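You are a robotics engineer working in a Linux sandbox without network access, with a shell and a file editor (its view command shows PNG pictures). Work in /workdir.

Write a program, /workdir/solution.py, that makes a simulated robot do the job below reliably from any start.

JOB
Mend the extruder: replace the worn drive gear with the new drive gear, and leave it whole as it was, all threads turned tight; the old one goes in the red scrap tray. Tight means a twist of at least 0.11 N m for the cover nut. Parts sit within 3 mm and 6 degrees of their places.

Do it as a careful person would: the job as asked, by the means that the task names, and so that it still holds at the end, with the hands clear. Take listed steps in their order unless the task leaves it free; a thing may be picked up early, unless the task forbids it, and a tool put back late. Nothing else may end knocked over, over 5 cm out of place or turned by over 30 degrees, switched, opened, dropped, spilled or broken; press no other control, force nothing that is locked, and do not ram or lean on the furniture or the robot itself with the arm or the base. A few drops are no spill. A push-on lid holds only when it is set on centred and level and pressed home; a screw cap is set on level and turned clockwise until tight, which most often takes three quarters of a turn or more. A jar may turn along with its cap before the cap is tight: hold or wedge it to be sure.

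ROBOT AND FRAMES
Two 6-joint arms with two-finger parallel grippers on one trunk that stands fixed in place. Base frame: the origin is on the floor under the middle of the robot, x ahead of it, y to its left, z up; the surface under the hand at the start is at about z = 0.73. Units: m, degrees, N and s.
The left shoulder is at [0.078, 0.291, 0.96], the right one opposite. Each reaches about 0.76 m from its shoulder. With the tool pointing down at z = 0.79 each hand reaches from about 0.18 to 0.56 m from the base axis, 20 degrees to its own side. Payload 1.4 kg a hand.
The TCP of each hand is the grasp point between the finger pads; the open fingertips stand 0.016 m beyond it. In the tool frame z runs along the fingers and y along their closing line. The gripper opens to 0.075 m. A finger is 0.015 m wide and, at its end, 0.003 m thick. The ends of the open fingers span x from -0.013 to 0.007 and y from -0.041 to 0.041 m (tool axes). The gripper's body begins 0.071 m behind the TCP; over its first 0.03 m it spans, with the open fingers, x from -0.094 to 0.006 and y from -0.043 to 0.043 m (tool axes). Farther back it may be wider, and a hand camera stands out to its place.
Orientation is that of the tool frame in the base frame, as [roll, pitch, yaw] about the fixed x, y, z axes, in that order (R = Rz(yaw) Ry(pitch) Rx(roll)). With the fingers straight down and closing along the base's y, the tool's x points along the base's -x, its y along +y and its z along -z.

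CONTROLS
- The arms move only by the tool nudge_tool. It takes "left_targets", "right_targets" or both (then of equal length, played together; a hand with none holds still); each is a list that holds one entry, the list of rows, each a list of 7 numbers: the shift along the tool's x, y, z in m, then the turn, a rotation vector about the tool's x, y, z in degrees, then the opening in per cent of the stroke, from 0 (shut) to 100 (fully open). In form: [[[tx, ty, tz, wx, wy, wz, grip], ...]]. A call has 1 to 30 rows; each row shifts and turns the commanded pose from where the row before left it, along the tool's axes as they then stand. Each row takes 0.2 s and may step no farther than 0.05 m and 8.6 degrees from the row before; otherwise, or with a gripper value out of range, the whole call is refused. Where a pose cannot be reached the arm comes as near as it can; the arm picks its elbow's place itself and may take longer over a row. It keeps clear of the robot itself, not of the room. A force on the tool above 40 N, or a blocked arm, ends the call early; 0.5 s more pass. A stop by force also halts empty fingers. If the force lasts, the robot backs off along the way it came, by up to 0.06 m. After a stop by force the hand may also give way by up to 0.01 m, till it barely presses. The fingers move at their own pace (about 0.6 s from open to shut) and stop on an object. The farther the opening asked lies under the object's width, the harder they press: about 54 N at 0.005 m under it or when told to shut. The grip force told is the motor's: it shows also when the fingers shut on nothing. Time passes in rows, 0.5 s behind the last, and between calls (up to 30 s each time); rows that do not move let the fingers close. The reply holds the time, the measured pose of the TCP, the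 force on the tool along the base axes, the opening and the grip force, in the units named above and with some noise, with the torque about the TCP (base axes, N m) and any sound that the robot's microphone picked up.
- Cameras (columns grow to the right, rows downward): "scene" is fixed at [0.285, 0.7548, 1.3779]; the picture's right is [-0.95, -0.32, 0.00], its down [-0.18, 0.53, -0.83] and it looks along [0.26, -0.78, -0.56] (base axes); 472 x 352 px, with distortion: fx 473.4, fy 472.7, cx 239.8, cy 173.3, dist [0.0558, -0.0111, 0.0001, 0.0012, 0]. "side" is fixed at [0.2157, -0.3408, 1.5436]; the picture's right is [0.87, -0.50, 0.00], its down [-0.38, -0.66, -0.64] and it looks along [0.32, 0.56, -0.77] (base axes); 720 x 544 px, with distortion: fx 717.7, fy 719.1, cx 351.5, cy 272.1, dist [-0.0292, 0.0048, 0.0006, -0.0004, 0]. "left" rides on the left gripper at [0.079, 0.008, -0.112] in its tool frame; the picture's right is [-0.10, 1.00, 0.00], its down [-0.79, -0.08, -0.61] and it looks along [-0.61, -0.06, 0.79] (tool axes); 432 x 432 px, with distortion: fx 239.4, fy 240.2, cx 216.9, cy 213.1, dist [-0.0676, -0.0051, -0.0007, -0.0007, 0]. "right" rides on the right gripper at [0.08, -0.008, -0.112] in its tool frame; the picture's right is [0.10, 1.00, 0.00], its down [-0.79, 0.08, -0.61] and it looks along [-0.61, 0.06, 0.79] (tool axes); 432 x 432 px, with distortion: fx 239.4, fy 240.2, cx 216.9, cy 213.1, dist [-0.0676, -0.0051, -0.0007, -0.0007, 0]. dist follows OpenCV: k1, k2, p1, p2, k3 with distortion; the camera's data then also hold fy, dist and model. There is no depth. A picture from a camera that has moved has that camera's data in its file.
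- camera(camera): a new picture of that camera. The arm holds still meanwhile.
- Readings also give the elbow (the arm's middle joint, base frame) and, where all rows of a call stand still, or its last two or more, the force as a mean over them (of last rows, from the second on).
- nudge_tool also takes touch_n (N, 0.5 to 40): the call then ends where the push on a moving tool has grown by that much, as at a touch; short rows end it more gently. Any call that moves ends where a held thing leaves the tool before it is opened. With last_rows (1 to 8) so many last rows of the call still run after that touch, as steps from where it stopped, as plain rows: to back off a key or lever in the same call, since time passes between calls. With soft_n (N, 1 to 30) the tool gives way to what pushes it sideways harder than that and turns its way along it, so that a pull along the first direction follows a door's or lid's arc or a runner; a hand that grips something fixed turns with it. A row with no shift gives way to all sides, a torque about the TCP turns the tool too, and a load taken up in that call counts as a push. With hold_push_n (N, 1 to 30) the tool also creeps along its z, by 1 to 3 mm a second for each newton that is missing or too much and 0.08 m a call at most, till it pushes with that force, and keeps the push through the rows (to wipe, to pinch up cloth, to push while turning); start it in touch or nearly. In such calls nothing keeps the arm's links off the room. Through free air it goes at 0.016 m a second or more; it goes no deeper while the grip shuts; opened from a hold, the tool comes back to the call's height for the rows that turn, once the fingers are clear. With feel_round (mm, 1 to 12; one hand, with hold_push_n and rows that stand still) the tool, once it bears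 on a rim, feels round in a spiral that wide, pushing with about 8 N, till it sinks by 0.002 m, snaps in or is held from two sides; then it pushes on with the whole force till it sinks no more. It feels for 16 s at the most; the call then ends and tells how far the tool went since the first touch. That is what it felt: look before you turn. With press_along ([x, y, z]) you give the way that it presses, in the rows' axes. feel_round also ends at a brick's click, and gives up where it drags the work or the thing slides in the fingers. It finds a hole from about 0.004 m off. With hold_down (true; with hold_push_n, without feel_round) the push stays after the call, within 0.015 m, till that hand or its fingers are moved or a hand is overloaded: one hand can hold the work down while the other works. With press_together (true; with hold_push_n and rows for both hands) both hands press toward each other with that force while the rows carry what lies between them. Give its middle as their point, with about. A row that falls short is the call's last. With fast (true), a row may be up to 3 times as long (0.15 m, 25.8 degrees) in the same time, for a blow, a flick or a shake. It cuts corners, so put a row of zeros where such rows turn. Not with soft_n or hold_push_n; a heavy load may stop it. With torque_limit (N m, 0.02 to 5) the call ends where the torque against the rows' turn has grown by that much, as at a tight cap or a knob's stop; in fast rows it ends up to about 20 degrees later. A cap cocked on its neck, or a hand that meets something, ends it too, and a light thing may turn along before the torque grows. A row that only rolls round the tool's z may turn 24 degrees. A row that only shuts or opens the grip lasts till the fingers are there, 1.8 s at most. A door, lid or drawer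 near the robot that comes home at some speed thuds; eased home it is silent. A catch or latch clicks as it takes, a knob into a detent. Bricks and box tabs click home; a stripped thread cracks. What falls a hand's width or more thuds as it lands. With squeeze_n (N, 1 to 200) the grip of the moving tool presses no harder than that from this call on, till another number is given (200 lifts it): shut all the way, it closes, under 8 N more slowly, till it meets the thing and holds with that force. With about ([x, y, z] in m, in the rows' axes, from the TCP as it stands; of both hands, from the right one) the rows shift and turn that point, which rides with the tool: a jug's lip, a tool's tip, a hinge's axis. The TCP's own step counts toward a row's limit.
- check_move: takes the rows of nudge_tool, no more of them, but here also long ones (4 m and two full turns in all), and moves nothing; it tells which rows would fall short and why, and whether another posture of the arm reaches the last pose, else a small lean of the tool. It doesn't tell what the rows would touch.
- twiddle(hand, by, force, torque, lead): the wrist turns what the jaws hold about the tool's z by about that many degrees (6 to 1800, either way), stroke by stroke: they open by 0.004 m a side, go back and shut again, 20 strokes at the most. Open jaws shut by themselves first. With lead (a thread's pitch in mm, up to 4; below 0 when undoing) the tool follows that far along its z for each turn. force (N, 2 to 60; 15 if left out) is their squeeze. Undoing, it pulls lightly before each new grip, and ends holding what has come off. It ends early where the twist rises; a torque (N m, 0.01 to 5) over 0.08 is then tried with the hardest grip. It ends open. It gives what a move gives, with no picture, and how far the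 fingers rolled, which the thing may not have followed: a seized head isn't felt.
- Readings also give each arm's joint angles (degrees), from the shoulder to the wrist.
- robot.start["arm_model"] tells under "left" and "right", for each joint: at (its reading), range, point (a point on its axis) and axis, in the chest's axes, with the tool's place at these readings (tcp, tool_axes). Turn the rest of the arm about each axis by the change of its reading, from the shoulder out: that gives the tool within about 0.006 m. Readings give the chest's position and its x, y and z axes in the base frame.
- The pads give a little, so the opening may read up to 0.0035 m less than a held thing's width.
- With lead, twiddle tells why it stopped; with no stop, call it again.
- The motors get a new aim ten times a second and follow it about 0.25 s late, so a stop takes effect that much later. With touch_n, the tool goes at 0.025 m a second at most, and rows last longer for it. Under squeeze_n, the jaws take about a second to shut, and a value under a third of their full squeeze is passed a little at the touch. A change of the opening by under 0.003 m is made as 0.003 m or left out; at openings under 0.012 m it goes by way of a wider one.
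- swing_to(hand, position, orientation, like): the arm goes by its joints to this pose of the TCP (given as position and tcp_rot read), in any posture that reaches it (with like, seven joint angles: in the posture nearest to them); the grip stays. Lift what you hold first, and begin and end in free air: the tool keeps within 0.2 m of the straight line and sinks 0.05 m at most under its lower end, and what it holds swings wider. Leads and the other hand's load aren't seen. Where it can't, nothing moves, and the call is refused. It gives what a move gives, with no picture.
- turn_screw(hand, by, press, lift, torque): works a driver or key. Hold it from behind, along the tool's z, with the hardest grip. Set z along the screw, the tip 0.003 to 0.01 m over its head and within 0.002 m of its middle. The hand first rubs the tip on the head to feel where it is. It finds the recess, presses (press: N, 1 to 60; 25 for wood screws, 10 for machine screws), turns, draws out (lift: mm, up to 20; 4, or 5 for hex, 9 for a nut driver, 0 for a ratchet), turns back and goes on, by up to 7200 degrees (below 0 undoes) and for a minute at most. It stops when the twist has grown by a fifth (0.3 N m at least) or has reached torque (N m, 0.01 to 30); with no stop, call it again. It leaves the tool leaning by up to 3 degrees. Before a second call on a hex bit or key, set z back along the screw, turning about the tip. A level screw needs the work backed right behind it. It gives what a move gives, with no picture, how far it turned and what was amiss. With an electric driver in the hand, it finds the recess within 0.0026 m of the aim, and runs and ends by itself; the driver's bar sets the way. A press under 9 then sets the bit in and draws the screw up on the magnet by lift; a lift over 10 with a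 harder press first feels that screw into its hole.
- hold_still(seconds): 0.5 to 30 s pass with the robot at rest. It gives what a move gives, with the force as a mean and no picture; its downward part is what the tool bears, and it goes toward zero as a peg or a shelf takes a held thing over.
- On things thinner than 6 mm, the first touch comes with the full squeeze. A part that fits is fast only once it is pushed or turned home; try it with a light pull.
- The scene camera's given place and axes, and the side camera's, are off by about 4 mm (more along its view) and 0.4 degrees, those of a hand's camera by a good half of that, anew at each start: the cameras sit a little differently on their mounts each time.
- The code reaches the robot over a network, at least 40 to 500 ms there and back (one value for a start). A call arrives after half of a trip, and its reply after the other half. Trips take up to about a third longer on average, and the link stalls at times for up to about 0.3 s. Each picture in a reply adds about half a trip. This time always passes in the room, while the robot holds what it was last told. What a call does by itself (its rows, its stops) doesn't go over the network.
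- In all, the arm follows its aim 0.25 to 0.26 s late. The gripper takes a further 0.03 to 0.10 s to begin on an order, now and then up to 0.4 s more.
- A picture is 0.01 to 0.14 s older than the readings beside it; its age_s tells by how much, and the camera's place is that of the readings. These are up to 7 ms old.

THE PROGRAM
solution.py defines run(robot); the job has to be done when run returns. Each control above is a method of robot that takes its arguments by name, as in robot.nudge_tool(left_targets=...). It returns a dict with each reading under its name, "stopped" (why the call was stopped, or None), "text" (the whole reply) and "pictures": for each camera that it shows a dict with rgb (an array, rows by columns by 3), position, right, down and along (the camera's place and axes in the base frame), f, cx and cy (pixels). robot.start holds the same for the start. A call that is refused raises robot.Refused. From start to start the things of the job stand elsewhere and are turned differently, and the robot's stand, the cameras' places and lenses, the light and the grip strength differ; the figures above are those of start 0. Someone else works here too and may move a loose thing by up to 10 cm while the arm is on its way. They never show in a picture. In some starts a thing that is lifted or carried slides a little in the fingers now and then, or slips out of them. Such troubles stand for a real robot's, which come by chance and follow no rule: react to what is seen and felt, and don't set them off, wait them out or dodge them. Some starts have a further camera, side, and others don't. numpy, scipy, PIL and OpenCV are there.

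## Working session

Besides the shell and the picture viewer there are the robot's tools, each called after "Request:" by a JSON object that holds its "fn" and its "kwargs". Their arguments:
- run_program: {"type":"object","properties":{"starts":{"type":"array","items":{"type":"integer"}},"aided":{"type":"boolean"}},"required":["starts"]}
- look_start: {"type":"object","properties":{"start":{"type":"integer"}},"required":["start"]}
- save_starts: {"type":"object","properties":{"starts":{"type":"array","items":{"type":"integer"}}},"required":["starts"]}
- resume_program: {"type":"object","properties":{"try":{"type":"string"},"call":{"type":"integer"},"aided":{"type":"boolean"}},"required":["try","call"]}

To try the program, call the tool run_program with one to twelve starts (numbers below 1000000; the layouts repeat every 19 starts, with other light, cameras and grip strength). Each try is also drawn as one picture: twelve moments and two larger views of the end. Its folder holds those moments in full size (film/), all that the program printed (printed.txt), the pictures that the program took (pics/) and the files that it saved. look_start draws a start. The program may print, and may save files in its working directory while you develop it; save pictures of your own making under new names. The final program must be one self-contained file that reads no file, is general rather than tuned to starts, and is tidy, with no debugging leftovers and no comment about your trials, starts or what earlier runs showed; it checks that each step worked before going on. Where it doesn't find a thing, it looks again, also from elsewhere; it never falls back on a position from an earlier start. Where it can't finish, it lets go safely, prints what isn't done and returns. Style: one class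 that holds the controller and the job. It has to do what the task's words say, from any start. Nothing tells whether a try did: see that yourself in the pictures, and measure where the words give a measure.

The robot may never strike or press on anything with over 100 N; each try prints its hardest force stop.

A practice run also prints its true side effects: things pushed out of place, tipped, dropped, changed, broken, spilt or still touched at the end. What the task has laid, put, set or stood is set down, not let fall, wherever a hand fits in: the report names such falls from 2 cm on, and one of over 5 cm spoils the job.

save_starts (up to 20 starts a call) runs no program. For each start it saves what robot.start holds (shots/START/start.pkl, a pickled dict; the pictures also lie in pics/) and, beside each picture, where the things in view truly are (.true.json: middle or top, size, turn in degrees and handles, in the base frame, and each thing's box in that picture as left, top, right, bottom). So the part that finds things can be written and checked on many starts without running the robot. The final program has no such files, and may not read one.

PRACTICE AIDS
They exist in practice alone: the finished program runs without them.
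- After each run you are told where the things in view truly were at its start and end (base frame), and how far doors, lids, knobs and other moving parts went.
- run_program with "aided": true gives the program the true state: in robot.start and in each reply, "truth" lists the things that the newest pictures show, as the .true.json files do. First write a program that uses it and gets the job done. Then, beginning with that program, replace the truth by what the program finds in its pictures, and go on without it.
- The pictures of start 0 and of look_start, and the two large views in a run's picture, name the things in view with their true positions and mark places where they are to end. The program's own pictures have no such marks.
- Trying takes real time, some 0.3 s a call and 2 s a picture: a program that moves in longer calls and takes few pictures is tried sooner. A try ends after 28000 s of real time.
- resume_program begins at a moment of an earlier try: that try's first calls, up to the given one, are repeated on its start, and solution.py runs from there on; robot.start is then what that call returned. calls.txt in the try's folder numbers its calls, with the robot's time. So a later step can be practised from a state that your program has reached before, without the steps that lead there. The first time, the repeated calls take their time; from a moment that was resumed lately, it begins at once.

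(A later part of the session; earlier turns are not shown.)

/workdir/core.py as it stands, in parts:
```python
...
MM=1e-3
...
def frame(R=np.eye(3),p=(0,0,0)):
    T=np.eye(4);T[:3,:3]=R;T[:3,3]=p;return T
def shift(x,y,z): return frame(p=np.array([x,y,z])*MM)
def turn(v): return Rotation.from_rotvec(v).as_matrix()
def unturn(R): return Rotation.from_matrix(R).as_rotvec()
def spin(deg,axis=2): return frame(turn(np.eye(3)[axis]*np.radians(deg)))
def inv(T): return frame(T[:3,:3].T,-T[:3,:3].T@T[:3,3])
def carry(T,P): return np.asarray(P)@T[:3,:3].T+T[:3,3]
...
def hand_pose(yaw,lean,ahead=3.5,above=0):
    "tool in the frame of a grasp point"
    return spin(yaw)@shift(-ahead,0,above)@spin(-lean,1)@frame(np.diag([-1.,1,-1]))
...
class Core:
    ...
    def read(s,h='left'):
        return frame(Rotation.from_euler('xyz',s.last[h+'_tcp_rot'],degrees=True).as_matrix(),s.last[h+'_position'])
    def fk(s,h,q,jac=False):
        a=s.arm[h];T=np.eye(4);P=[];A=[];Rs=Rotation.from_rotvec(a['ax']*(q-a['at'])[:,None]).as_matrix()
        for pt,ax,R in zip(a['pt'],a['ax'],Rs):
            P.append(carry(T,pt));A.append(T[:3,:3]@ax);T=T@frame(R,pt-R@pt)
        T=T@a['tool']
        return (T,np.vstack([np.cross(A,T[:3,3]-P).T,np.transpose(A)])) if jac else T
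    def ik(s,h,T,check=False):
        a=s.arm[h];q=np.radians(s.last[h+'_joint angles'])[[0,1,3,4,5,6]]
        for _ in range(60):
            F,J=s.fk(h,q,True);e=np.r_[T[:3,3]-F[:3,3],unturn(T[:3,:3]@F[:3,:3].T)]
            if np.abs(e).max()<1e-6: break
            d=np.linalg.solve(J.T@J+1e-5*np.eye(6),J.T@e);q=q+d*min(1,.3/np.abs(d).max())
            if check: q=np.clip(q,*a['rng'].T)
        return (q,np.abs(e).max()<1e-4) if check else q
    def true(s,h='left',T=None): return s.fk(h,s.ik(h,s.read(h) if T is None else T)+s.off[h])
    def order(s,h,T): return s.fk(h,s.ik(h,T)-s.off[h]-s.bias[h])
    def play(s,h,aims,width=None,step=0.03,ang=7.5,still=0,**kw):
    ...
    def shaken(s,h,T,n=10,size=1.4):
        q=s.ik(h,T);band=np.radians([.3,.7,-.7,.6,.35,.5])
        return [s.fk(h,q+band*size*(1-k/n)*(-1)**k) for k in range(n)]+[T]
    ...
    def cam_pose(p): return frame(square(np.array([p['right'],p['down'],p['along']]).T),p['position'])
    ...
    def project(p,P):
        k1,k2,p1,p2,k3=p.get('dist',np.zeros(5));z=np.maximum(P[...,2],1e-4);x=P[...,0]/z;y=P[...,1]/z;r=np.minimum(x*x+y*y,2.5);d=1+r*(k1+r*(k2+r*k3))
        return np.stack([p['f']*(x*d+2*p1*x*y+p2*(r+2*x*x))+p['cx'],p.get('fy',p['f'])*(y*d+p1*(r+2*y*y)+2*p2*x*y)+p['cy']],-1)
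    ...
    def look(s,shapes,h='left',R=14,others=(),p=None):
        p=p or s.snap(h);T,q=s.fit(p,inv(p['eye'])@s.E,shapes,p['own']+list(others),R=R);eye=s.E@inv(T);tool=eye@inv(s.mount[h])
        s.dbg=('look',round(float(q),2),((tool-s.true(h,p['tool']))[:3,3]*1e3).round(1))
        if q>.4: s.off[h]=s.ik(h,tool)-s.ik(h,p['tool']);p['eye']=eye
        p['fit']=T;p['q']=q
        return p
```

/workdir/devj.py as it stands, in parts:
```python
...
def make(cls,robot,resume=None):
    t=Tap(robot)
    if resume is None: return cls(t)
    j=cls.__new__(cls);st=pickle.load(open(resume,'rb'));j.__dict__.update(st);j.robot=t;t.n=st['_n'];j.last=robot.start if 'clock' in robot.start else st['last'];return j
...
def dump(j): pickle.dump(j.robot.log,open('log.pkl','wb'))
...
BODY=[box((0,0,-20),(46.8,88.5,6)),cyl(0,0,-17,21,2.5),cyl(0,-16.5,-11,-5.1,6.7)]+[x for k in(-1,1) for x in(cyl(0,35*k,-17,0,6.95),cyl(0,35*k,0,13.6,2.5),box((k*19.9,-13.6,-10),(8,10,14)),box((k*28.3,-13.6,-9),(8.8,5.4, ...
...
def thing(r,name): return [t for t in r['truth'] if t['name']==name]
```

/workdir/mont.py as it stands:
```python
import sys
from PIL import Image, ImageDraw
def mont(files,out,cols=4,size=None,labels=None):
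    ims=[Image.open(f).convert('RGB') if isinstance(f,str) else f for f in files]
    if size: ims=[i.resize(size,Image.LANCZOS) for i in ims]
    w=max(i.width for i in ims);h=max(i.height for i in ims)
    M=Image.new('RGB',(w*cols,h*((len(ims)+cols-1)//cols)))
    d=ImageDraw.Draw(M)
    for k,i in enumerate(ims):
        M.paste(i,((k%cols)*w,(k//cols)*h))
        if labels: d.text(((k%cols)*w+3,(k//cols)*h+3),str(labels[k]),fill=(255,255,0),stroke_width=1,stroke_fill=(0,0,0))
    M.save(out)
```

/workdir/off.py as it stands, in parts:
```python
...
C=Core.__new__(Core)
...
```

```bash
cd /workdir && cat > core2.py <<'EOF'
from core import *
class Core2(Core):
    def joints(s,h='left'): return s.ik(h,s.read(h))
    def send(s,h,poses,**kw):
        for i in range(0,len(poses),30):
            rows=[]
            for T,g in poses[i:i+30]:
                D=inv(s.aim[h])@T;s.aim[h]=T;s.open[h]=g;rows.append([*map(float,np.round(np.r_[D[:3,3],np.degrees(unturn(D[:3,:3]))],7)),g])
            big=any(np.linalg.norm(r[:3])>.0499 or np.linalg.norm(r[3:6])>8.55 for r in rows)
            s.last=s.robot.nudge_tool(**{h+'_targets':[rows]},**({'fast':True} if big else {}),**kw)
            if s.last['stopped'] or 'out of reach' in s.last['text']:
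                s.aim[h]=s.read(h);print('STOP',s.last['stopped'],[l for l in s.last['text'].split('\n') if 'reach' in l]);return False
        return True
    def go(s,*aims,h='left',width=None,step=30,ang=7,rest=0,learn=False,ff=1.,shake=None,**kw):
        A=s.true(h);q=s.joints(h);cmd=s.aim[h];g=s.open[h] if width is None else width/.75;poses=[];way=np.zeros(6);q0=q
        for T in aims:
            if np.isscalar(T):
                g=T/.75;poses.append((cmd,g));continue
            w=unturn(A[:3,:3].T@T[:3,:3]);v=T[:3,3]-A[:3,3];n=max(1,int(np.ceil(max(np.linalg.norm(v)/MM/step,np.degrees(np.linalg.norm(w))/ang)-1e-6)))
            for k in range(1,n+1):
                r=s.ik(h,frame(A[:3,:3]@turn(w*k/n),A[:3,3]+v*k/n))-s.off[h];way=np.clip((r-q)/np.radians(.02),-1,1)*ff;q=r
                cmd=s.fk(h,q-s.bias[h]+way*s.band[h]);poses.append((cmd,g))
            A=T
        if shake is not None:
            m=np.array(shake);way=way*(m==0);n=8
            poses+=[(s.fk(h,q-s.bias[h]+way*s.band[h]+np.radians(m)*(1-k/n)*(-1)**k),g) for k in range(n+1)]
        ok=s.send(h,poses+poses[-1:]*rest,**kw)
        s.err=s.joints(h)-q;s.way=way
        if ok and learn: s.bias[h]=s.bias[h]+s.err*learn
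        return ok
    def gauge(s,h='left'):
        q=s.ik(h,s.aim[h]);d=np.radians([1,2,-2,2,1.2,1.2]);L=[]
        for k in(1,-1):
            s.send(h,[(s.fk(h,q+d*k*f),s.open[h]) for f in(1,1,1,.66,.33,0,0)]);L.append(s.joints(h)-q)
        s.bias[h]=(L[0]+L[1])/2;s.band[h]=np.abs(L[0]-L[1])/2
EOF
cat > solution.py <<'EOF'
import sys; sys.path.insert(0,'/workdir')
from devj import *
from core2 import *
def run(robot):
    j=make(Core2,robot,'/workdir/runs/013_start0/ck_wornup.pkl');h='left';j.band={h:np.radians([.1,.8,.65,.6,.25,.24])}
    T=j.E@shift(0,0,66)@hand_pose(-90,20);j.go(T,rest=2);j.gauge();print('band',np.degrees(j.band[h]),'bias',np.degrees(j.bias[h]))
    j.go(T,rest=2);j.look(BODY);off=j.off[h].copy()
    for name,pre,kw in (('ff',[],dict(rest=1,step=4)),('down',[shift(0,0,6)@T],dict(rest=1,step=4)),('hyb',[shift(0,0,6)@T],dict(step=4,shake=[.42,0,0,0,.5,.7]))):
        R=[];P=[];V=[]
        for d in ((0,0,10),(0,10,0),(10,0,0),(-10,-10,0),(10,-10,-8)):
            j.go(shift(*d)@T);j.go(*pre,T,**kw);R.append(np.degrees(j.err));P.append((j.true()-T)[:3,3]*1e3)
            j.look(BODY);V.append((j.true()-T)[:3,3]*1e3);j.off[h]=off.copy()
        print(name,'joint mean',np.mean(R,0),'ptp',np.ptp(R,axis=0),'\n read',np.round(P,1).tolist(),'\n seen',np.round(V,1).tolist())
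    g=lambda yaw:j.E@shift(0,-35,66)@hand_pose(yaw,20)
    j.go(g(-80),rest=1)
    for ff in (0,1):
        for a,b in ((-80,-20),(-20,40),(40,-20),(-20,-80),(-80,40),(40,-80)):
            j.go(*[g(y) for y in np.arange(a,b,np.sign(b-a)*20)[1:]],g(b),ang=24,ff=ff);print('ff',ff,a,b,(j.true()-g(b))[:3,3]*1e3,np.degrees(j.err))
EOF
```

```text
(no output)
```

Request:
{"fn": "resume_program", "kwargs": {"try": "013_start0", "call": 261}}

```text
start 0: the program ran to its end; ended at 637 s after 63 calls; force stops 0; side effects: ex worn is still touched; picture: runs/018_start0/film.png
truly, at the start (base frame, m): new drive gear middle [0.47, -0.035, 0.747], turned -105.0 degrees; extruder cover middle [0.525, 0.13, 0.804], turned -90.0 degrees; cover nut middle [0.525, 0.165, 0.815], turned -90.0 degrees; cover nut middle [0.525, 0.095, 0.815], turned -90.0 degrees; feed wheel middle [0.525, 0.13, 0.819], turned -90.0 degrees; red scrap tray top [0.577, -0.01, 0.743], turned 153.0 degrees; extruder body middle [0.525, 0.13, 0.78], turned -90.0 degrees; printer repair board middle [0.535, 0.13, 0.741], turned -90.0 degrees; scrap tray middle [0.577, -0.01, 0.75], turned 153.0 degrees
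truly, at the end (base frame, m): new drive gear middle [0.47, -0.035, 0.747], turned -105.0 degrees; extruder cover middle [0.572, 0.291, 0.743], turned 0.0 degrees; cover nut middle [0.497, 0.312, 0.746], turned -102.0 degrees; cover nut middle [0.496, 0.361, 0.746], turned 158.0 degrees; feed wheel middle [0.498, 0.26, 0.745], turned -55.0 degrees; worn drive gear middle [0.527, 0.094, 0.847], turned -95.0 degrees; red scrap tray top [0.577, -0.01, 0.743], turned 153.0 degrees; extruder body middle [0.525, 0.13, 0.78], turned -90.0 degrees; printer repair board middle [0.535, 0.13, 0.741], turned -90.0 degrees; scrap tray middle [0.577, -0.01, 0.75], turned 153.0 degrees; extruder leaflet middle [0.806, 0.156, 0.863], turned -94.0 degrees; yellow bench cloth middle [0.606, -0.333, 0.749], its own corners [[0.542, -0.266, 0.739], [0.591, -0.337, 0.73], [0.579, -0.379, 0.742], [0.66, -0.262, 0.731]], 25% lying open
band [0.25 0.16 0.37 0.13 0.27 0.27] bias [ 0.48 -1.66  2.52 -0.82  0.81  0.33]
ff joint mean [-0.12  0.25 -0.04 -0.03 -0.    0.32] ptp [0.21 0.49 1.07 0.4  0.25 0.31] 
 read [[-1.4, 0.8, -2.9], [1.5, -0.2, 1.9], [-0.8, 1.9, -4.3], [1.4, 0.9, 0.1], [-0.7, 1.6, -3.9]] 
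 seen [[-1.0, 0.8, -2.3], [1.9, 1.8, 1.5], [-0.4, 4.0, -4.5], [0.6, 0.8, -0.1], [-0.9, 1.2, -4.4]]
down joint mean [-0.13  0.25 -0.32  0.4  -0.01  0.23] ptp [0.12 0.23 0.51 0.41 0.16 0.16] 
 read [[-0.1, 0.2, 0.5], [-0.1, 1.5, -0.4], [-1.0, 1.9, -1.2], [-0.5, 1.1, -1.2], [-0.5, 1.7, -1.1]] 
 seen [[-0.3, 0.6, 0.2], [0.2, 2.5, -1.1], [-1.0, 3.0, -1.3], [-0.4, 1.6, -1.2], [-0.2, 2.4, -1.4]]
hyb joint mean [-0.14  0.29 -0.1   0.16 -0.12  0.14] ptp [0.1  0.36 0.92 0.64 0.13 0.13] 
 read [[-1.1, 0.8, -2.0], [-0.8, 1.6, -2.5], [-0.2, 1.1, -2.6], [-0.2, 0.8, -1.4], [0.0, 0.8, -1.0]] 
 seen [[-1.0, 0.8, -1.8], [-0.6, 2.3, -2.4], [0.1, 1.9, -2.8], [0.1, 1.5, -1.4], [0.5, 2.1, -1.8]]
ff 0 -80 -20 [ 0.54  1.47 -4.2 ] [-0.14  0.95 -0.83  0.59  0.05 -0.17]
ff 0 -20 40 [-0.02  1.73  0.4 ] [-0.16 -0.27  0.42 -0.16  0.05 -0.09]
ff 0 40 -20 [ 0.55  0.73 -3.2 ] [ 0.    1.14 -1.43  1.11  0.35  0.16]
ff 0 -20 -80 [0.18 0.51 0.87] [-0.   -0.38  0.51 -0.43  0.23  0.37]
ff 0 -80 40 [-0.23  1.24 -0.29] [-0.2  -0.24  0.5  -0.28 -0.28 -0.24]
ff 0 40 -80 [ 1.3  -0.1   2.41] [-0.02 -0.48  0.39 -0.52  0.09  0.06]
ff 1 -80 -20 [ 0.11  0.49 -3.61] [-0.02  0.81 -0.72  0.51  0.1  -0.05]
ff 1 -20 40 [-0.21 -1.19  0.44] [ 0.19 -0.18  0.25 -0.19  0.2   0.39]
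ff 1 40 -20 [ 0.57  1.75 -3.8 ] [-0.31  0.99 -1.02  0.8  -0.37 -0.23]
ff 1 -20 -80 [2.15 0.58 3.23] [-0.18 -0.45  0.16 -0.39 -0.11 -0.08]
ff 1 -80 40 [-0.2  -0.54  0.34] [ 0.16  0.13 -0.3   0.31  0.32  0.35]
ff 1 40 -80 [2.21 0.91 1.65] [-0.23  0.19 -0.7   0.28 -0.16 -0.16]
```

```bash
cd /workdir && python3 - <<'EOF'
s=open('core2.py').read()
s=s.replace("for f in(1,1,1,.66,.33,0,0)]","for f in(.5,1,1,1,.8,.65,.5,.4,.3,.2,.12,.06,.02,0)]").replace("d=np.radians([1,2,-2,2,1.2,1.2])","d=np.radians([1,2.5,-2.5,2.5,1.2,1.2])")
open('core2.py','w').write(s)
s=open('solution.py').read()
s=s.replace("j.go(T,rest=2);j.gauge();print('band',np.degrees(j.band[h]),'bias',np.degrees(j.bias[h]))","j.go(T,rest=2)\n    for _ in range(2): j.gauge();print('band',np.degrees(j.band[h]),'bias',np.degrees(j.bias[h]))")
s=s.replace("(('ff',[],dict(rest=1,step=4)),('down',[shift(0,0,6)@T],dict(rest=1,step=4)),('hyb',[shift(0,0,6)@T],dict(step=4,shake=[.42,0,0,0,.5,.7])))","(('ff',[],dict(rest=1,step=1.5)),('down',[shift(0,0,6)@T],dict(rest=1,step=1.5)),('ff.8',[],dict(rest=1,step=1.5,ff=.8)))")
open('solution.py','w').write(s)
EOF
```

```text
(no output)
```

Request:
{"fn": "resume_program", "kwargs": {"try": "013_start0", "call": 261}}

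```text
start 0: the program ran to its end; ended at 656 s after 65 calls; force stops 0; side effects: ex worn is still touched; picture: runs/019_start0/film.png
truly, at the start (base frame, m): new drive gear middle [0.47, -0.035, 0.747], turned -105.0 degrees; extruder cover middle [0.525, 0.13, 0.804], turned -90.0 degrees; cover nut middle [0.525, 0.165, 0.815], turned -90.0 degrees; cover nut middle [0.525, 0.095, 0.815], turned -90.0 degrees; feed wheel middle [0.525, 0.13, 0.819], turned -90.0 degrees; red scrap tray top [0.577, -0.01, 0.743], turned 153.0 degrees; extruder body middle [0.525, 0.13, 0.78], turned -90.0 degrees; printer repair board middle [0.535, 0.13, 0.741], turned -90.0 degrees; scrap tray middle [0.577, -0.01, 0.75], turned 153.0 degrees
truly, at the end (base frame, m): new drive gear middle [0.47, -0.035, 0.747], turned -105.0 degrees; extruder cover middle [0.572, 0.291, 0.743], turned 0.0 degrees; cover nut middle [0.497, 0.312, 0.746], turned -102.0 degrees; cover nut middle [0.496, 0.361, 0.746], turned 158.0 degrees; feed wheel middle [0.498, 0.26, 0.745], turned -55.0 degrees; worn drive gear middle [0.526, 0.09, 0.846], turned -95.0 degrees; red scrap tray top [0.577, -0.01, 0.743], turned 153.0 degrees; extruder body middle [0.525, 0.13, 0.78], turned -90.0 degrees; printer repair board middle [0.535, 0.13, 0.741], turned -90.0 degrees; scrap tray middle [0.577, -0.01, 0.75], turned 153.0 degrees; extruder leaflet middle [0.806, 0.156, 0.863], turned -94.0 degrees; yellow bench cloth middle [0.606, -0.333, 0.749], its own corners [[0.542, -0.266, 0.739], [0.591, -0.337, 0.73], [0.579, -0.379, 0.742], [0.66, -0.262, 0.731]], 25% lying open
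band [0.19 0.28 0.06 0.07 0.32 0.31] bias [ 0.33 -1.44  2.05 -0.55  0.74  0.46]
band [0.16 0.47 0.25 0.19 0.32 0.27] bias [ 0.32 -1.57  2.32 -0.62  0.72  0.24]
ff joint mean [ 0.1   0.05 -0.07 -0.02  0.08  0.25] ptp [0.12 0.81 1.48 0.94 0.23 0.35] 
 read [[-0.0, -0.4, 1.0], [0.2, -0.9, 0.0], [-1.0, -0.7, -0.3], [0.3, -0.8, -0.5], [-0.1, -0.5, -0.7]] 
 seen [[0.0, -0.0, 0.5], [-0.1, -0.8, 0.5], [-0.9, -0.9, -0.3], [-0.8, -2.9, 0.2], [-1.0, -2.4, -0.8]]
down joint mean [ 0.09  0.33 -0.19  0.15 -0.02  0.32] ptp [0.2  0.81 1.55 1.08 0.24 0.34] 
 read [[-1.2, -0.1, -1.0], [-1.8, -0.2, -5.1], [0.3, -0.6, 0.3], [-0.9, -1.2, -3.3], [-0.6, -1.5, -0.1]] 
 seen [[-1.1, -1.1, -1.7], [-1.5, -1.0, -5.0], [0.6, -0.8, -0.4], [-0.8, -1.2, -4.4], [-1.1, -3.6, 0.6]]
ff.8 joint mean [ 0.19  0.71 -1.81  1.14  0.08  0.41] ptp [0.21 0.48 0.71 0.83 0.23 0.59] 
 read [[1.3, -1.4, 3.9], [1.8, -1.5, 2.0], [0.8, -1.6, 1.5], [1.0, -2.5, 3.0], [0.4, -2.5, 0.5]] 
 seen [[0.9, -2.1, 3.5], [1.7, -1.0, 1.9], [0.8, -1.1, 0.4], [-0.2, -4.3, 2.9], [-0.9, -4.7, 0.4]]
ff 0 -80 -20 [ 1.82 -1.38 -1.19] [ 0.09  1.48 -2.46  1.66  0.04 -0.24]
ff 0 -20 40 [ 2.   -0.42  2.  ] [-0.01  1.02 -2.36  1.53  0.16  0.26]
ff 0 40 -20 [ 0.72 -3.53 -1.21] [ 0.48  1.24 -2.    1.28  0.52  0.32]
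ff 0 -20 -80 [ 2.67 -2.41  3.7 ] [ 0.16  0.88 -2.44  1.33  0.09  0.15]
ff 0 -80 40 [ 2.04 -2.24  3.37] [ 0.19  1.46 -3.49  2.24  0.18  0.07]
ff 0 40 -80 [ 1.5  -2.85  1.16] [ 0.3   0.79 -1.73  0.81  0.26  0.45]
ff 1 -80 -20 [ 2.36 -2.21  2.29] [ 0.24  0.67 -1.7   0.93  0.43  0.18]
ff 1 -20 40 [ 1.31 -2.09  0.83] [ 0.26  1.48 -2.95  1.96  0.4   0.52]
ff 1 40 -20 [ 1.77 -2.16  0.69] [ 0.12  1.12 -2.21  1.46 -0.04  0.07]
ff 1 -20 -80 [ 2.62 -2.43  2.41] [ 0.13  1.15 -2.67  1.5  -0.04 -0.03]
ff 1 -80 40 [ 0.47 -1.57 -0.94] [ 0.25  1.09 -1.84  1.26  0.4   0.61]
ff 1 40 -80 [ 2.22 -1.77  1.2 ] [ 0.11  1.52 -3.12  1.92  0.09  0.14]
```

```bash
cd /workdir && cat > solution.py <<'EOF'
import sys; sys.path.insert(0,'/workdir')
from devj import *
from core2 import *
def run(robot):
    j=make(Core2,robot,'/workdir/runs/013_start0/ck_wornup.pkl');h='left'
    T=j.order(h,j.E@shift(0,0,90)@hand_pose(-60,20));j.play(h,[T])
    def where(tag):
        R=[]
        for _ in range(2):
            j.play(h,[T]+j.shaken(h,T));R.append(np.r_[(j.read()-T)[:3,3]*1e3,np.degrees(unturn(j.read()[:3,:3]@T[:3,:3].T))])
        print(tag,R[0],R[1])
    def raw(rows,**kw): j.last=j.robot.nudge_tool(left_targets=[[list(r)+[j.open[h]] for r in rows]],**kw)
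    where('start');where('again')
    for _ in range(4): raw([[0,.00004,0,0,0,.04]]*29+[[0,-.00116,0,0,0,0]]);raw([[0,0,0,0,0,-1.16]])
    where('tiny rows')
    for _ in range(12): raw([[0,.005,0,0,0,0]]);raw([[0,-.005,0,0,0,0]])
    where('short calls')
    for _ in range(4): j.play(h,[shift(0,0,20)@T@spin(20),shift(0,20,0)@T@spin(7,0),T@spin(7,1),T])
    where('loops')
    for _ in range(4): j.play(h,[shift(0,0,20)@T@spin(20),shift(0,20,0)@T@spin(7,0),T@spin(7,1),T],fast=True,ang=24)
    where('fast loops')
    for _ in range(6): j.play(h,[shift(0,0,10)@T,10,T],squeeze_n=25)
    where('grip rows')
    j.last=j.robot.hold_still(seconds=20);print('held',(j.read()-T)[:3,3]*1e3)
    for d in (8,-8):
        j.play(h,[shift(0,0,d)@T]*3+[T],step=.001);a=(j.read()-T)[:3,3]*1e3
        j.last=j.robot.hold_still(seconds=1);b=(j.read()-T)[:3,3]*1e3;j.last=j.robot.hold_still(seconds=5);print('from',d,a,b,(j.read()-T)[:3,3]*1e3)
EOF
```

```text
(no output)
```

Request:
{"fn": "resume_program", "kwargs": {"try": "013_start0", "call": 261}}

```text
start 0: the program ran to its end; ended at 719 s after 68 calls; force stops 0; side effects: ex worn is still touched; picture: runs/020_start0/film.png
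truly, at the start (base frame, m): new drive gear middle [0.47, -0.035, 0.747], turned -105.0 degrees; extruder cover middle [0.525, 0.13, 0.804], turned -90.0 degrees; cover nut middle [0.525, 0.165, 0.815], turned -90.0 degrees; cover nut middle [0.525, 0.095, 0.815], turned -90.0 degrees; feed wheel middle [0.525, 0.13, 0.819], turned -90.0 degrees; red scrap tray top [0.577, -0.01, 0.743], turned 153.0 degrees; extruder body middle [0.525, 0.13, 0.78], turned -90.0 degrees; printer repair board middle [0.535, 0.13, 0.741], turned -90.0 degrees; scrap tray middle [0.577, -0.01, 0.75], turned 153.0 degrees
truly, at the end (base frame, m): new drive gear middle [0.47, -0.035, 0.747], turned -105.0 degrees; extruder cover middle [0.572, 0.291, 0.743], turned 0.0 degrees; cover nut middle [0.497, 0.312, 0.746], turned -102.0 degrees; cover nut middle [0.496, 0.361, 0.746], turned 158.0 degrees; feed wheel middle [0.498, 0.26, 0.745], turned -55.0 degrees; worn drive gear middle [0.524, 0.123, 0.872], turned -75.0 degrees; red scrap tray top [0.577, -0.01, 0.743], turned 153.0 degrees; extruder body middle [0.525, 0.13, 0.78], turned -90.0 degrees; printer repair board middle [0.535, 0.13, 0.741], turned -90.0 degrees; scrap tray middle [0.577, -0.01, 0.75], turned 153.0 degrees; extruder leaflet middle [0.806, 0.156, 0.863], turned -94.0 degrees; yellow bench cloth middle [0.606, -0.333, 0.749], its own corners [[0.542, -0.266, 0.739], [0.591, -0.337, 0.73], [0.579, -0.379, 0.742], [0.66, -0.262, 0.731]], 25% lying open
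start [-4.68 -0.09  3.16  0.81 -0.07  0.17] [-4.58  0.01  3.36  0.81 -0.07  0.17]
again [-4.48  0.01  2.86  0.85  0.06  0.13] [-4.58  0.71  2.36  0.85  0.06  0.13]
tiny rows [-8.78 -2.59  3.86  0.93  0.11 -0.07] [-8.78 -2.49  3.26  0.85  0.06  0.13]
short calls [-7.88 -1.99  4.06  0.81 -0.08  0.07] [-8.78 -1.99  2.76  1.1   0.21  0.33]
loops [-8.28 -2.69  4.26  0.98  0.03  0.07] [-8.28 -2.39  3.96  0.93  0.11  0.13]
fast loops [-7.28 -3.59  5.26  0.77 -0.21  0.3 ] [-7.38 -3.39  5.16  0.81 -0.07  0.27]
grip rows [-7.68 -2.39  4.16  0.89 -0.02  0.27] [-7.88 -2.79  4.26  0.93  0.11  0.23]
held [-8.08 -2.69  4.06]
from 8 [-8.48 -2.99  4.66] [-8.58 -2.79  4.46] [-8.58 -2.79  4.36]
from -8 [-7.48 -2.69  4.16] [-7.48 -3.19  4.56] [-7.38 -3.19  4.66]
```

```bash
cd /workdir && python3 - <<'EOF'
for f in('core.py','core2.py'):
    s=open(f).read()
    old="D=inv(s.aim[h])@T;s.aim[h]=T;s.open[h]=g;rows.append([*map(float,np.round(np.r_[D[:3,3],np.degrees(unturn(D[:3,:3]))],7)),g])"
    assert old in s
    s=s.replace(old,"D=inv(s.aim[h])@T;v=D[:3,3].round(4);w=np.degrees(unturn(D[:3,:3])).round(2);s.aim[h]=s.aim[h]@frame(turn(np.radians(w)),v);s.open[h]=g;rows.append([*map(float,np.r_[v,w]),g])")
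    open(f,'w').write(s)
EOF
cat > solution.py <<'EOF'
import sys; sys.path.insert(0,'/workdir')
from devj import *
from core2 import *
def run(robot):
    j=make(Core2,robot,'/workdir/runs/013_start0/ck_wornup.pkl');h='left'
    T=j.order(h,j.E@shift(0,0,75)@hand_pose(-60,20));j.play(h,[T]+j.shaken(h,T));T0=j.read();j.look(BODY);off=j.off[h].copy();V0=j.true()
    for step in (.7,1.5,4):
        for d in ((0,0,8),(0,0,-8),(8,0,0),(-8,0,0),(0,8,0),(0,-8,0)):
            j.play(h,[shift(*d)@T]*2);j.play(h,[T],step=step*MM);a=(j.read()-T0)[:3,3]*1e3
            j.look(BODY);print(step,d,'read',a.round(1),'seen',((j.true()-V0)[:3,3]*1e3).round(1));j.off[h]=off.copy()
    for d in ((0,0,8),(0,0,-8),(8,0,0),(-8,0,0),(0,8,0),(0,-8,0)):
        j.play(h,[shift(*d)@T]*2);j.play(h,[T]+j.shaken(h,T));a=(j.read()-T0)[:3,3]*1e3
        j.look(BODY);print('shake',d,'read',a.round(1),'seen',((j.true()-V0)[:3,3]*1e3).round(1));j.off[h]=off.copy()
EOF
```

```text
(no output)
```

Request:
{"fn": "resume_program", "kwargs": {"try": "013_start0", "call": 261}}

```text
start 0: the program ran to its end; ended at 653 s after 74 calls; force stops 0; side effects: ex worn is still touched; picture: runs/021_start0/film.png
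truly, at the start (base frame, m): new drive gear middle [0.47, -0.035, 0.747], turned -105.0 degrees; extruder cover middle [0.525, 0.13, 0.804], turned -90.0 degrees; cover nut middle [0.525, 0.165, 0.815], turned -90.0 degrees; cover nut middle [0.525, 0.095, 0.815], turned -90.0 degrees; feed wheel middle [0.525, 0.13, 0.819], turned -90.0 degrees; red scrap tray top [0.577, -0.01, 0.743], turned 153.0 degrees; extruder body middle [0.525, 0.13, 0.78], turned -90.0 degrees; printer repair board middle [0.535, 0.13, 0.741], turned -90.0 degrees; scrap tray middle [0.577, -0.01, 0.75], turned 153.0 degrees
truly, at the end (base frame, m): new drive gear middle [0.47, -0.035, 0.747], turned -105.0 degrees; extruder cover middle [0.572, 0.291, 0.743], turned 0.0 degrees; cover nut middle [0.497, 0.312, 0.746], turned -102.0 degrees; cover nut middle [0.496, 0.361, 0.746], turned 158.0 degrees; feed wheel middle [0.498, 0.26, 0.745], turned -55.0 degrees; worn drive gear middle [0.527, 0.126, 0.856], turned -75.0 degrees; red scrap tray top [0.577, -0.01, 0.743], turned 153.0 degrees; extruder body middle [0.525, 0.13, 0.78], turned -90.0 degrees; printer repair board middle [0.535, 0.13, 0.741], turned -90.0 degrees; scrap tray middle [0.577, -0.01, 0.75], turned 153.0 degrees; extruder leaflet middle [0.806, 0.156, 0.863], turned -94.0 degrees; yellow bench cloth middle [0.606, -0.333, 0.749], its own corners [[0.542, -0.266, 0.739], [0.591, -0.337, 0.73], [0.579, -0.379, 0.742], [0.66, -0.262, 0.731]], 25% lying open
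0.7 (0, 0, 8) read [ 0.2 -0.5  2.3] seen [ 0.2 -0.6  2.2]
0.7 (0, 0, -8) read [ 1.3  1.  -0.5] seen [ 0.7  1.  -0.7]
0.7 (8, 0, 0) read [ 0.   0.  -2.9] seen [-0.4  0.3 -3.4]
0.7 (-8, 0, 0) read [ 1.3 -0.9  3.4] seen [ 1.1 -1.1  3.4]
0.7 (0, 8, 0) read [1.7 0.4 2.1] seen [1.4 1.9 2. ]
0.7 (0, -8, 0) read [ 0.9 -1.4  0.6] seen [ 0.4 -2.5  0.6]
1.5 (0, 0, 8) read [-0.4 -1.2 -0.2] seen [-1.2 -2.  -0.5]
1.5 (0, 0, -8) read [ 0.1 -0.7 -2.5] seen [-0.5 -1.9 -2.5]
1.5 (8, 0, 0) read [ 1.   1.  -1.9] seen [ 0.6  1.  -2.4]
1.5 (-8, 0, 0) read [ 1.3 -0.4  2.9] seen [ 1.2 -0.   2.9]
1.5 (0, 8, 0) read [2.2 1.  2.2] seen [2.2 2.2 2. ]
1.5 (0, -8, 0) read [-0.6 -1.6 -1.4] seen [-1.7 -2.7 -1.8]
4 (0, 0, 8) read [ 0.5 -0.9  1.9] seen [-0.2 -2.2  1.8]
4 (0, 0, -8) read [ 0.4 -0.2 -1. ] seen [-0.2 -1.3 -1.1]
4 (8, 0, 0) read [-0.3 -0.5 -3.4] seen [-1.3 -1.7 -4.4]
4 (-8, 0, 0) read [ 1.2 -0.1  2.5] seen [0.9 0.  2.5]
4 (0, 8, 0) read [0.8 1.1 1.8] seen [0.9 1.9 1.8]
4 (0, -8, 0) read [ 0.1 -1.3 -0.5] seen [-0.9 -2.8 -1. ]
shake (0, 0, 8) read [0.8 0.4 1. ] seen [-0.3  0.   0.8]
shake (0, 0, -8) read [0.7 0.  0.4] seen [0.4 0.2 0.4]
shake (8, 0, 0) read [ 0.3 -0.5  0.7] seen [-0.2 -0.9  0.5]
shake (-8, 0, 0) read [ 1.1 -0.4  2.5] seen [ 1.1 -0.5  2.6]
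shake (0, 8, 0) read [ 1.2 -0.3  2.4] seen [ 0.9 -0.3  2.5]
shake (0, -8, 0) read [ 0.6 -0.6  1.1] seen [ 0.3 -0.8  1.1]
```

```bash
cd /workdir && rm core2.py && cat > t10.py <<'EOF'
from off import *
import json,glob
class R: pass
for k in range(19):
    r=R();r.start=pickle.load(open(f'shots/{k}/start.pkl','rb'))
    th={}
    for f in glob.glob(f'shots/{k}/pics/*.true.json'):
        for t in json.load(open(f))['things']: th[t['name']]=t
    c=Core(r)
    def need(P,h):
        sh=np.array([.078,.291 if h=='left' else -.291]);yaw=np.degrees(np.arctan2(P[1]-sh[1],P[0]-sh[0]))
        for lean in range(10,70,2):
            q,ok=c.ik(h,frame(p=P)@shift(0,0,27)@hand_pose(yaw,lean),True)
            if ok and q[2]>np.radians(18): return lean
    tr=np.array(th['red scrap tray']['top']);g=np.array(th['new drive gear']['centre'])-[0,0,.008]
    print(k,'y0',th['extruder cover']['centre'][1],'tray',tr[:2]*1e3,th['scrap tray']['yaw'],need(tr,'left'),need(tr,'right'),'| gear',g[:2]*1e3,th['new drive gear']['yaw'],th['new drive gear']['tilt'],need(g,'left'),need(g,'right'),'| leaf',th.get('extruder leaflet',{}).get('centre'),th.get('extruder leaflet',{}).get('yaw'),list(r.start['pictures']).count('side'))
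print(np.degrees(c.arm['left']['rng']).T)
EOF
python3 t10.py
```

```text
0 y0 0.13 tray [577. -10.] 153.0 26 24 | gear [470. -35.] -105.0 0 10 10 | leaf None None 1
1 y0 0.18 tray [548.  59.] 156.0 14 28 | gear [443. -23.] 61.0 0 10 10 | leaf None None 1
2 y0 0.18 tray [546.  44.] -175.0 14 26 | gear [468.  91.] -175.0 0 10 18 | leaf None None 1
3 y0 0.08 tray [559. -99.] 21.0 36 12 | gear [462.  46.] 175.0 0 10 10 | leaf None None 1
4 y0 0.08 tray [595. -41.] -101.0 34 24 | gear [396.  28.] -93.0 90 10 10 | leaf None None 1
5 y0 0.18 tray [575. -20.] -90.0 28 22 | gear [425.  19.] -55.0 0 10 10 | leaf None None 1
6 y0 0.08 tray [ 575. -120.] -90.0 42 14 | gear [395.  14.] 88.0 90 10 10 | leaf None None 1
7 y0 0.13 tray [572.   5.] -117.0 24 26 | gear [455. 189.] -66.0 0 10 34 | leaf None None 1
8 y0 0.08 tray [573. -78.] -132.0 36 16 | gear [460.  22.] -28.0 0 10 10 | leaf None None 1
9 y0 0.08 tray [566. -66.] -105.0 32 16 | gear [442. 116.] -62.0 0 10 18 | leaf None None 1
10 y0 0.13 tray [567. -39.] -170.0 28 20 | gear [442.  21.] 6.0 0 10 10 | leaf None None 1
11 y0 0.13 tray [575. -70.] -90.0 34 18 | gear [524.  16.] -32.0 0 14 18 | leaf None None 1
12 y0 0.08 tray [ 575. -120.] -90.0 42 14 | gear [401. -12.] -90.0 90 10 10 | leaf None None 1
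13 y0 0.08 tray [554. -97.] -166.0 34 10 | gear [426. 114.] 77.0 0 10 16 | leaf None None 1
14 y0 0.08 tray [ 551. -104.] -32.0 34 10 | gear [520. 204.] 34.0 0 10 48 | leaf None None 1
15 y0 0.08 tray [570. -67.] 121.0 34 18 | gear [438.  77.] 162.0 0 10 10 | leaf None None 1
16 y0 0.08 tray [ 575. -120.] -90.0 42 14 | gear [ 437. -138.] -118.0 0 20 10 | leaf None None 1
17 y0 0.08 tray [ 575. -120.] -90.0 42 14 | gear [426.   0.] -109.0 0 10 10 | leaf None None 1
18 y0 0.08 tray [543. -65.] -121.0 28 12 | gear [ 441. -117.] 177.0 0 18 10 | leaf None None 1
[[-148.  -88.    2.  -88.    2. -118.]
 [ 173.  118.  175.   88.  178.  118.]]
```

```bash
cd /workdir && cat > t11.py <<'EOF'
from off import *
ims=[]
for k in range(19):
    st=pickle.load(open(f'shots/{k}/start.pkl','rb'))
    X,Y=np.meshgrid(np.arange(.72,.2,-.002),np.arange(.55,-.25,-.002),indexing='ij');P=np.stack([X,Y,X*0+.735],-1)
    out=np.zeros(X.shape+(3,),np.uint8)
    for c in('scene','side'):
        p=st['pictures'][c];Q=carry(inv(C.cam_pose(p)),P);u=C.project(p,Q).astype(np.float32);im=cv2.remap(p['rgb'],u[...,0],u[...,1],cv2.INTER_LINEAR)
        m=im.astype(int).sum(2)>out.astype(int).sum(2)*(1.6 if c=='scene' else .6);out[m]=im[m]
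    ims.append(Image.fromarray(out))
mont(ims,'/tmp/a.png',5,(380,247),list(range(19)))
EOF
python3 t11.py
```

```text
(no output)
```

View /tmp/a.png

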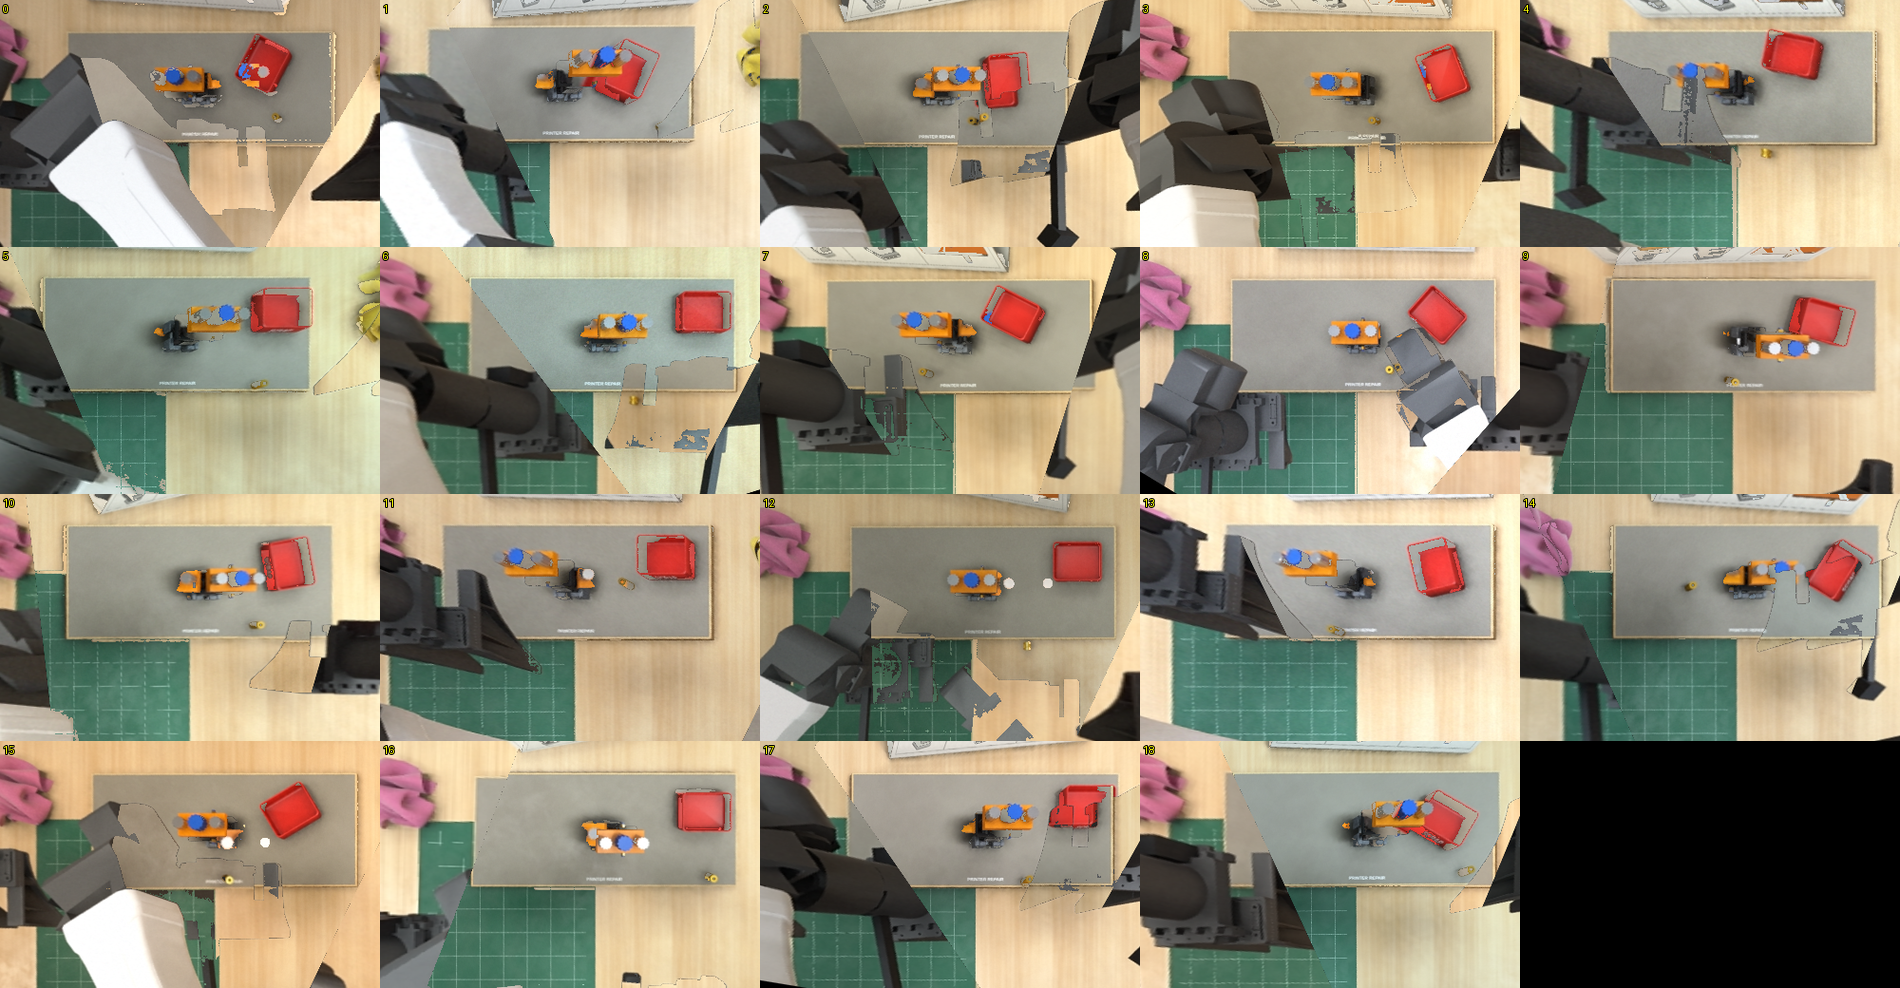

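```bash
cd /workdir && cat >> devj.py <<'EOF'
def forward(j,run,call):
    "brings the commanded pose of a checkpoint up to a later call of its run"
    for n,k,kw,r in pickle.load(open(f'/workdir/runs/{run}/log.pkl','rb')):
        if j.robot.n<n<=call and k=='nudge_tool':
            j.last=r
            for h in('left','right'):
                for row in kw.get(h+'_targets',[[]])[0]:
                    j.aim[h]=j.aim[h]@frame(turn(np.radians(row[3:6])),np.round(row[:3],4));j.open[h]=row[6]
                if h+'_targets' in kw and r['stopped']: j.aim[h]=j.read(h)
    j.robot.n=call
def heard(j): return [l for l in j.last['text'].split('\n') if 'heard' in l]
EOF
cat > solution.py <<'EOF'
import sys; sys.path.insert(0,'/workdir')
from devj import *
def run(robot):
    j=make(Core,robot,'/workdir/runs/017_start0/ck_near.pkl');h='left';forward(j,'017_start0',255)
    N=j.E@shift(0,-35,0);A=j.aim[h];c=carry(A,[0,0,0])
    C=A@inv(j.true())@N;C=frame(p=C[:3,3]);R0=j.read()
    for a in list(np.arange(3,45,1.5))+list(np.arange(45,80,5)):
        j.play(h,[C@spin(-a)@inv(C)@A],still=2)
        print(a,'turned %.1f'%np.degrees(-unturn(j.read()[:3,:3]@R0[:3,:3].T)[2]),j.last['left_moment'],j.last['left_ft_force'],j.last['left_width'],[(t['yaw'],t['tilt']) for t in thing(j.last,'cover nut')[-1:]+thing(j.last,'extruder body')],heard(j) or '',j.last['stopped'] or '')
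    dump(j)
EOF
```

```text
(no output)
```

Request:
{"fn": "resume_program", "kwargs": {"try": "017_start0", "call": 255, "aided": true}}

```text
start 0: the program ran to its end; ended at 600 s after 35 calls; force stops 0; side effects: ex nut1 is still touched; picture: runs/022_start0/film.png
truly, at the start (base frame, m): new drive gear middle [0.47, -0.035, 0.747], turned -105.0 degrees; extruder cover middle [0.525, 0.13, 0.804], turned -90.0 degrees; cover nut middle [0.525, 0.165, 0.815], turned -90.0 degrees; cover nut middle [0.525, 0.095, 0.815], turned -90.0 degrees; feed wheel middle [0.525, 0.13, 0.819], turned -90.0 degrees; red scrap tray top [0.577, -0.01, 0.743], turned 153.0 degrees; extruder body middle [0.525, 0.13, 0.78], turned -90.0 degrees; printer repair board middle [0.535, 0.13, 0.741], turned -90.0 degrees; scrap tray middle [0.577, -0.01, 0.75], turned 153.0 degrees
truly, at the end (base frame, m): new drive gear middle [0.47, -0.035, 0.747], turned -105.0 degrees; extruder cover middle [0.524, 0.131, 0.804], turned -92.0 degrees; cover nut middle [0.497, 0.312, 0.746], turned -102.0 degrees; cover nut middle [0.524, 0.095, 0.815], turned 28.0 degrees; feed wheel middle [0.498, 0.26, 0.745], turned -55.0 degrees; red scrap tray top [0.577, -0.01, 0.743], turned 152.0 degrees; extruder body middle [0.525, 0.13, 0.78], turned -91.0 degrees; printer repair board middle [0.535, 0.13, 0.741], turned -90.0 degrees; scrap tray middle [0.577, -0.01, 0.75], turned 152.0 degrees; extruder leaflet middle [0.806, 0.156, 0.863], turned -94.0 degrees; yellow bench cloth middle [0.606, -0.333, 0.749], its own corners [[0.542, -0.266, 0.739], [0.591, -0.337, 0.73], [0.579, -0.379, 0.742], [0.66, -0.262, 0.731]], 25% lying open
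ned 11.1 [-0.05, -0.03, 0.08] [0.7, -0.2, 0.6] 0.0214 [(46.0, 0), (-91.0, 0)]  
13.5 turned 12.7 [-0.05, -0.03, 0.17] [-1.4, 0.7, 0.3] 0.0214 [(45.0, 0), (-91.0, 0)]  
15.0 turned 13.9 [-0.02, -0.01, 0.09] [0.5, -1.4, 0.7] 0.0214 [(43.0, 0), (-91.0, 0)]  
16.5 turned 15.6 [-0.04, -0.03, 0.08] [0.9, -1.1, 0.7] 0.0214 [(42.0, 0), (-91.0, 0)]  
18.0 turned 16.9 [-0.04, -0.03, 0.08] [1.0, -0.8, 0.5] 0.0214 [(41.0, 0), (-91.0, 0)]  
19.5 turned 18.2 [-0.02, 0.04, 0.14] [-0.7, -0.3, -0.5] 0.0214 [(40.0, 0), (-91.0, 0)]  
21.0 turned 19.7 [-0.13, -0.04, 0.14] [-0.5, -0.1, -1.8] 0.0214 [(38.0, 0), (-91.0, 0)]  
22.5 turned 21.2 [-0.09, -0.01, 0.11] [-0.4, 0.1, 0.0] 0.0214 [(37.0, 0), (-91.0, 0)]  
24.0 turned 22.6 [0.02, 0.01, 0.15] [-0.2, 0.3, 1.2] 0.0214 [(36.0, 0), (-91.0, 0)]  
25.5 turned 24.0 [-0.08, 0.0, 0.14] [1.1, -1.1, 0.6] 0.0214 [(34.0, 0), (-91.0, 0)]  
27.0 turned 25.6 [-0.03, -0.01, 0.13] [0.8, -0.8, -0.2] 0.0214 [(33.0, 0), (-91.0, 0)]  
28.5 turned 26.8 [0.03, 0.03, 0.17] [-0.1, 0.8, 0.1] 0.0214 [(32.0, 0), (-91.0, 0)]  
30.0 turned 28.3 [-0.09, 0.03, 0.19] [-0.5, 0.2, 0.0] 0.0214 [(31.0, 0), (-91.0, 0)]  
31.5 turned 29.7 [-0.01, 0.03, 0.15] [1.2, -0.5, 0.1] 0.0214 [(31.0, 0), (-91.0, 0)]  
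33.0 turned 31.5 [-0.01, 0.01, 0.07] [-3.6, 2.9, -0.4] 0.0215 [(31.0, 0), (-91.0, 0)]  
34.5 turned 33.0 [-0.1, -0.03, 0.16] [-0.5, 0.4, -0.7] 0.0216 [(30.0, 0), (-91.0, 0)]  
36.0 turned 34.4 [0.05, 0.02, 0.12] [1.3, -0.7, 1.1] 0.0216 [(30.0, 0), (-91.0, 0)]  
37.5 turned 36.0 [-0.1, -0.02, 0.11] [0.4, 0.2, -0.4] 0.0217 [(30.0, 0), (-91.0, 0)]  
39.0 turned 37.7 [-0.01, 0.0, 0.13] [2.5, -0.4, 1.9] 0.0217 [(30.0, 0), (-91.0, 0)]  
40.5 turned 39.0 [-0.03, 0.01, 0.1] [-0.2, 0.3, 0.3] 0.0217 [(30.0, 0), (-91.0, 0)]  
42.0 turned 40.6 [-0.02, 0.01, 0.16] [1.8, 0.1, 1.6] 0.0217 [(30.0, 0), (-91.0, 0)]  
43.5 turned 42.5 [0.0, 0.02, 0.15] [4.0, -1.3, 1.9] 0.0217 [(29.0, 0), (-91.0, 0)]  
45 turned 44.0 [-0.05, -0.01, 0.1] [-0.1, -0.3, -0.5] 0.0217 [(29.0, 0), (-91.0, 0)]  
50 turned 49.3 [0.0, 0.0, 0.12] [-0.5, 1.8, 0.0] 0.0215 [(29.0, 0), (-91.0, 0)]  
55 turned 54.0 [0.0, -0.01, 0.08] [1.8, 0.2, 0.7] 0.0214 [(29.0, 0), (-91.0, 0)]  
60 turned 58.3 [0.02, -0.01, 0.12] [1.7, 0.2, 2.0] 0.0214 [(29.0, 0), (-91.0, 0)]  
65 turned 63.1 [0.0, 0.01, 0.15] [-0.1, 0.3, 0.2] 0.0214 [(28.0, 0), (-91.0, 0)]  
70 turned 68.4 [-0.01, 0.05, 0.13] [0.7, 0.2, 0.6] 0.0216 [(28.0, 0), (-91.0, 0)]  
75 turned 73.5 [-0.09, 0.06, 0.14] [4.1, -1.9, 0.3] 0.0216 [(28.0, 0), (-91.0, 0)]
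```

```bash
cd /workdir && head -4 runs/022_start0/printed.txt | cut -c1-150 && cat > solution.py <<'EOF'
import sys; sys.path.insert(0,'/workdir')
from devj import *
def run(robot):
    j=make(Core,robot,'/workdir/runs/017_start0/ck_near.pkl');h='left';forward(j,'017_start0',255)
    j.play(h,[0],squeeze_n=200);print(j.last['left_gripper_force'])
    N=j.E@shift(0,-35,0);A=j.aim[h];c=carry(A,[0,0,0])
    C=A@inv(j.true())@N;C=frame(p=C[:3,3]);R0=j.read()
    for a in list(np.arange(4,100,4))+list(np.arange(92,20,-8)):
        j.play(h,[C@spin(-a)@inv(C)@A],still=2)
        print(a,'%.1f'%np.degrees(-unturn(j.read()[:3,:3]@R0[:3,:3].T)[2]),j.last['left_moment'][2],j.last['left_width'],[t['yaw'] for t in thing(j.last,'cover nut')[-1:]+thing(j.last,'extruder body')],heard(j) or '',j.last['stopped'] or '')
    dump(j)
EOF
```

```text
3.0 turned 2.6 [-0.02, 0.0, 0.04] [1.0, -0.9, 1.4] 0.0214 [(55.0, 0), (-91.0, 0)]  
4.5 turned 3.7 [-0.08, -0.03, 0.06] [-1.3, 0.9, 1.0] 0.0214 [(54.0, 0), (-91.0, 0)]  
6.0 turned 5.1 [-0.06, -0.05, 0.1] [-0.1, 0.3, 0.9] 0.0214 [(52.0, 0), (-91.0, 0)]  
7.5 turned 6.5 [0.0, 0.0, 0.06] [-0.1, 0.7, 0.9] 0.0214 [(51.0, 0), (-91.0, 0)]  
```

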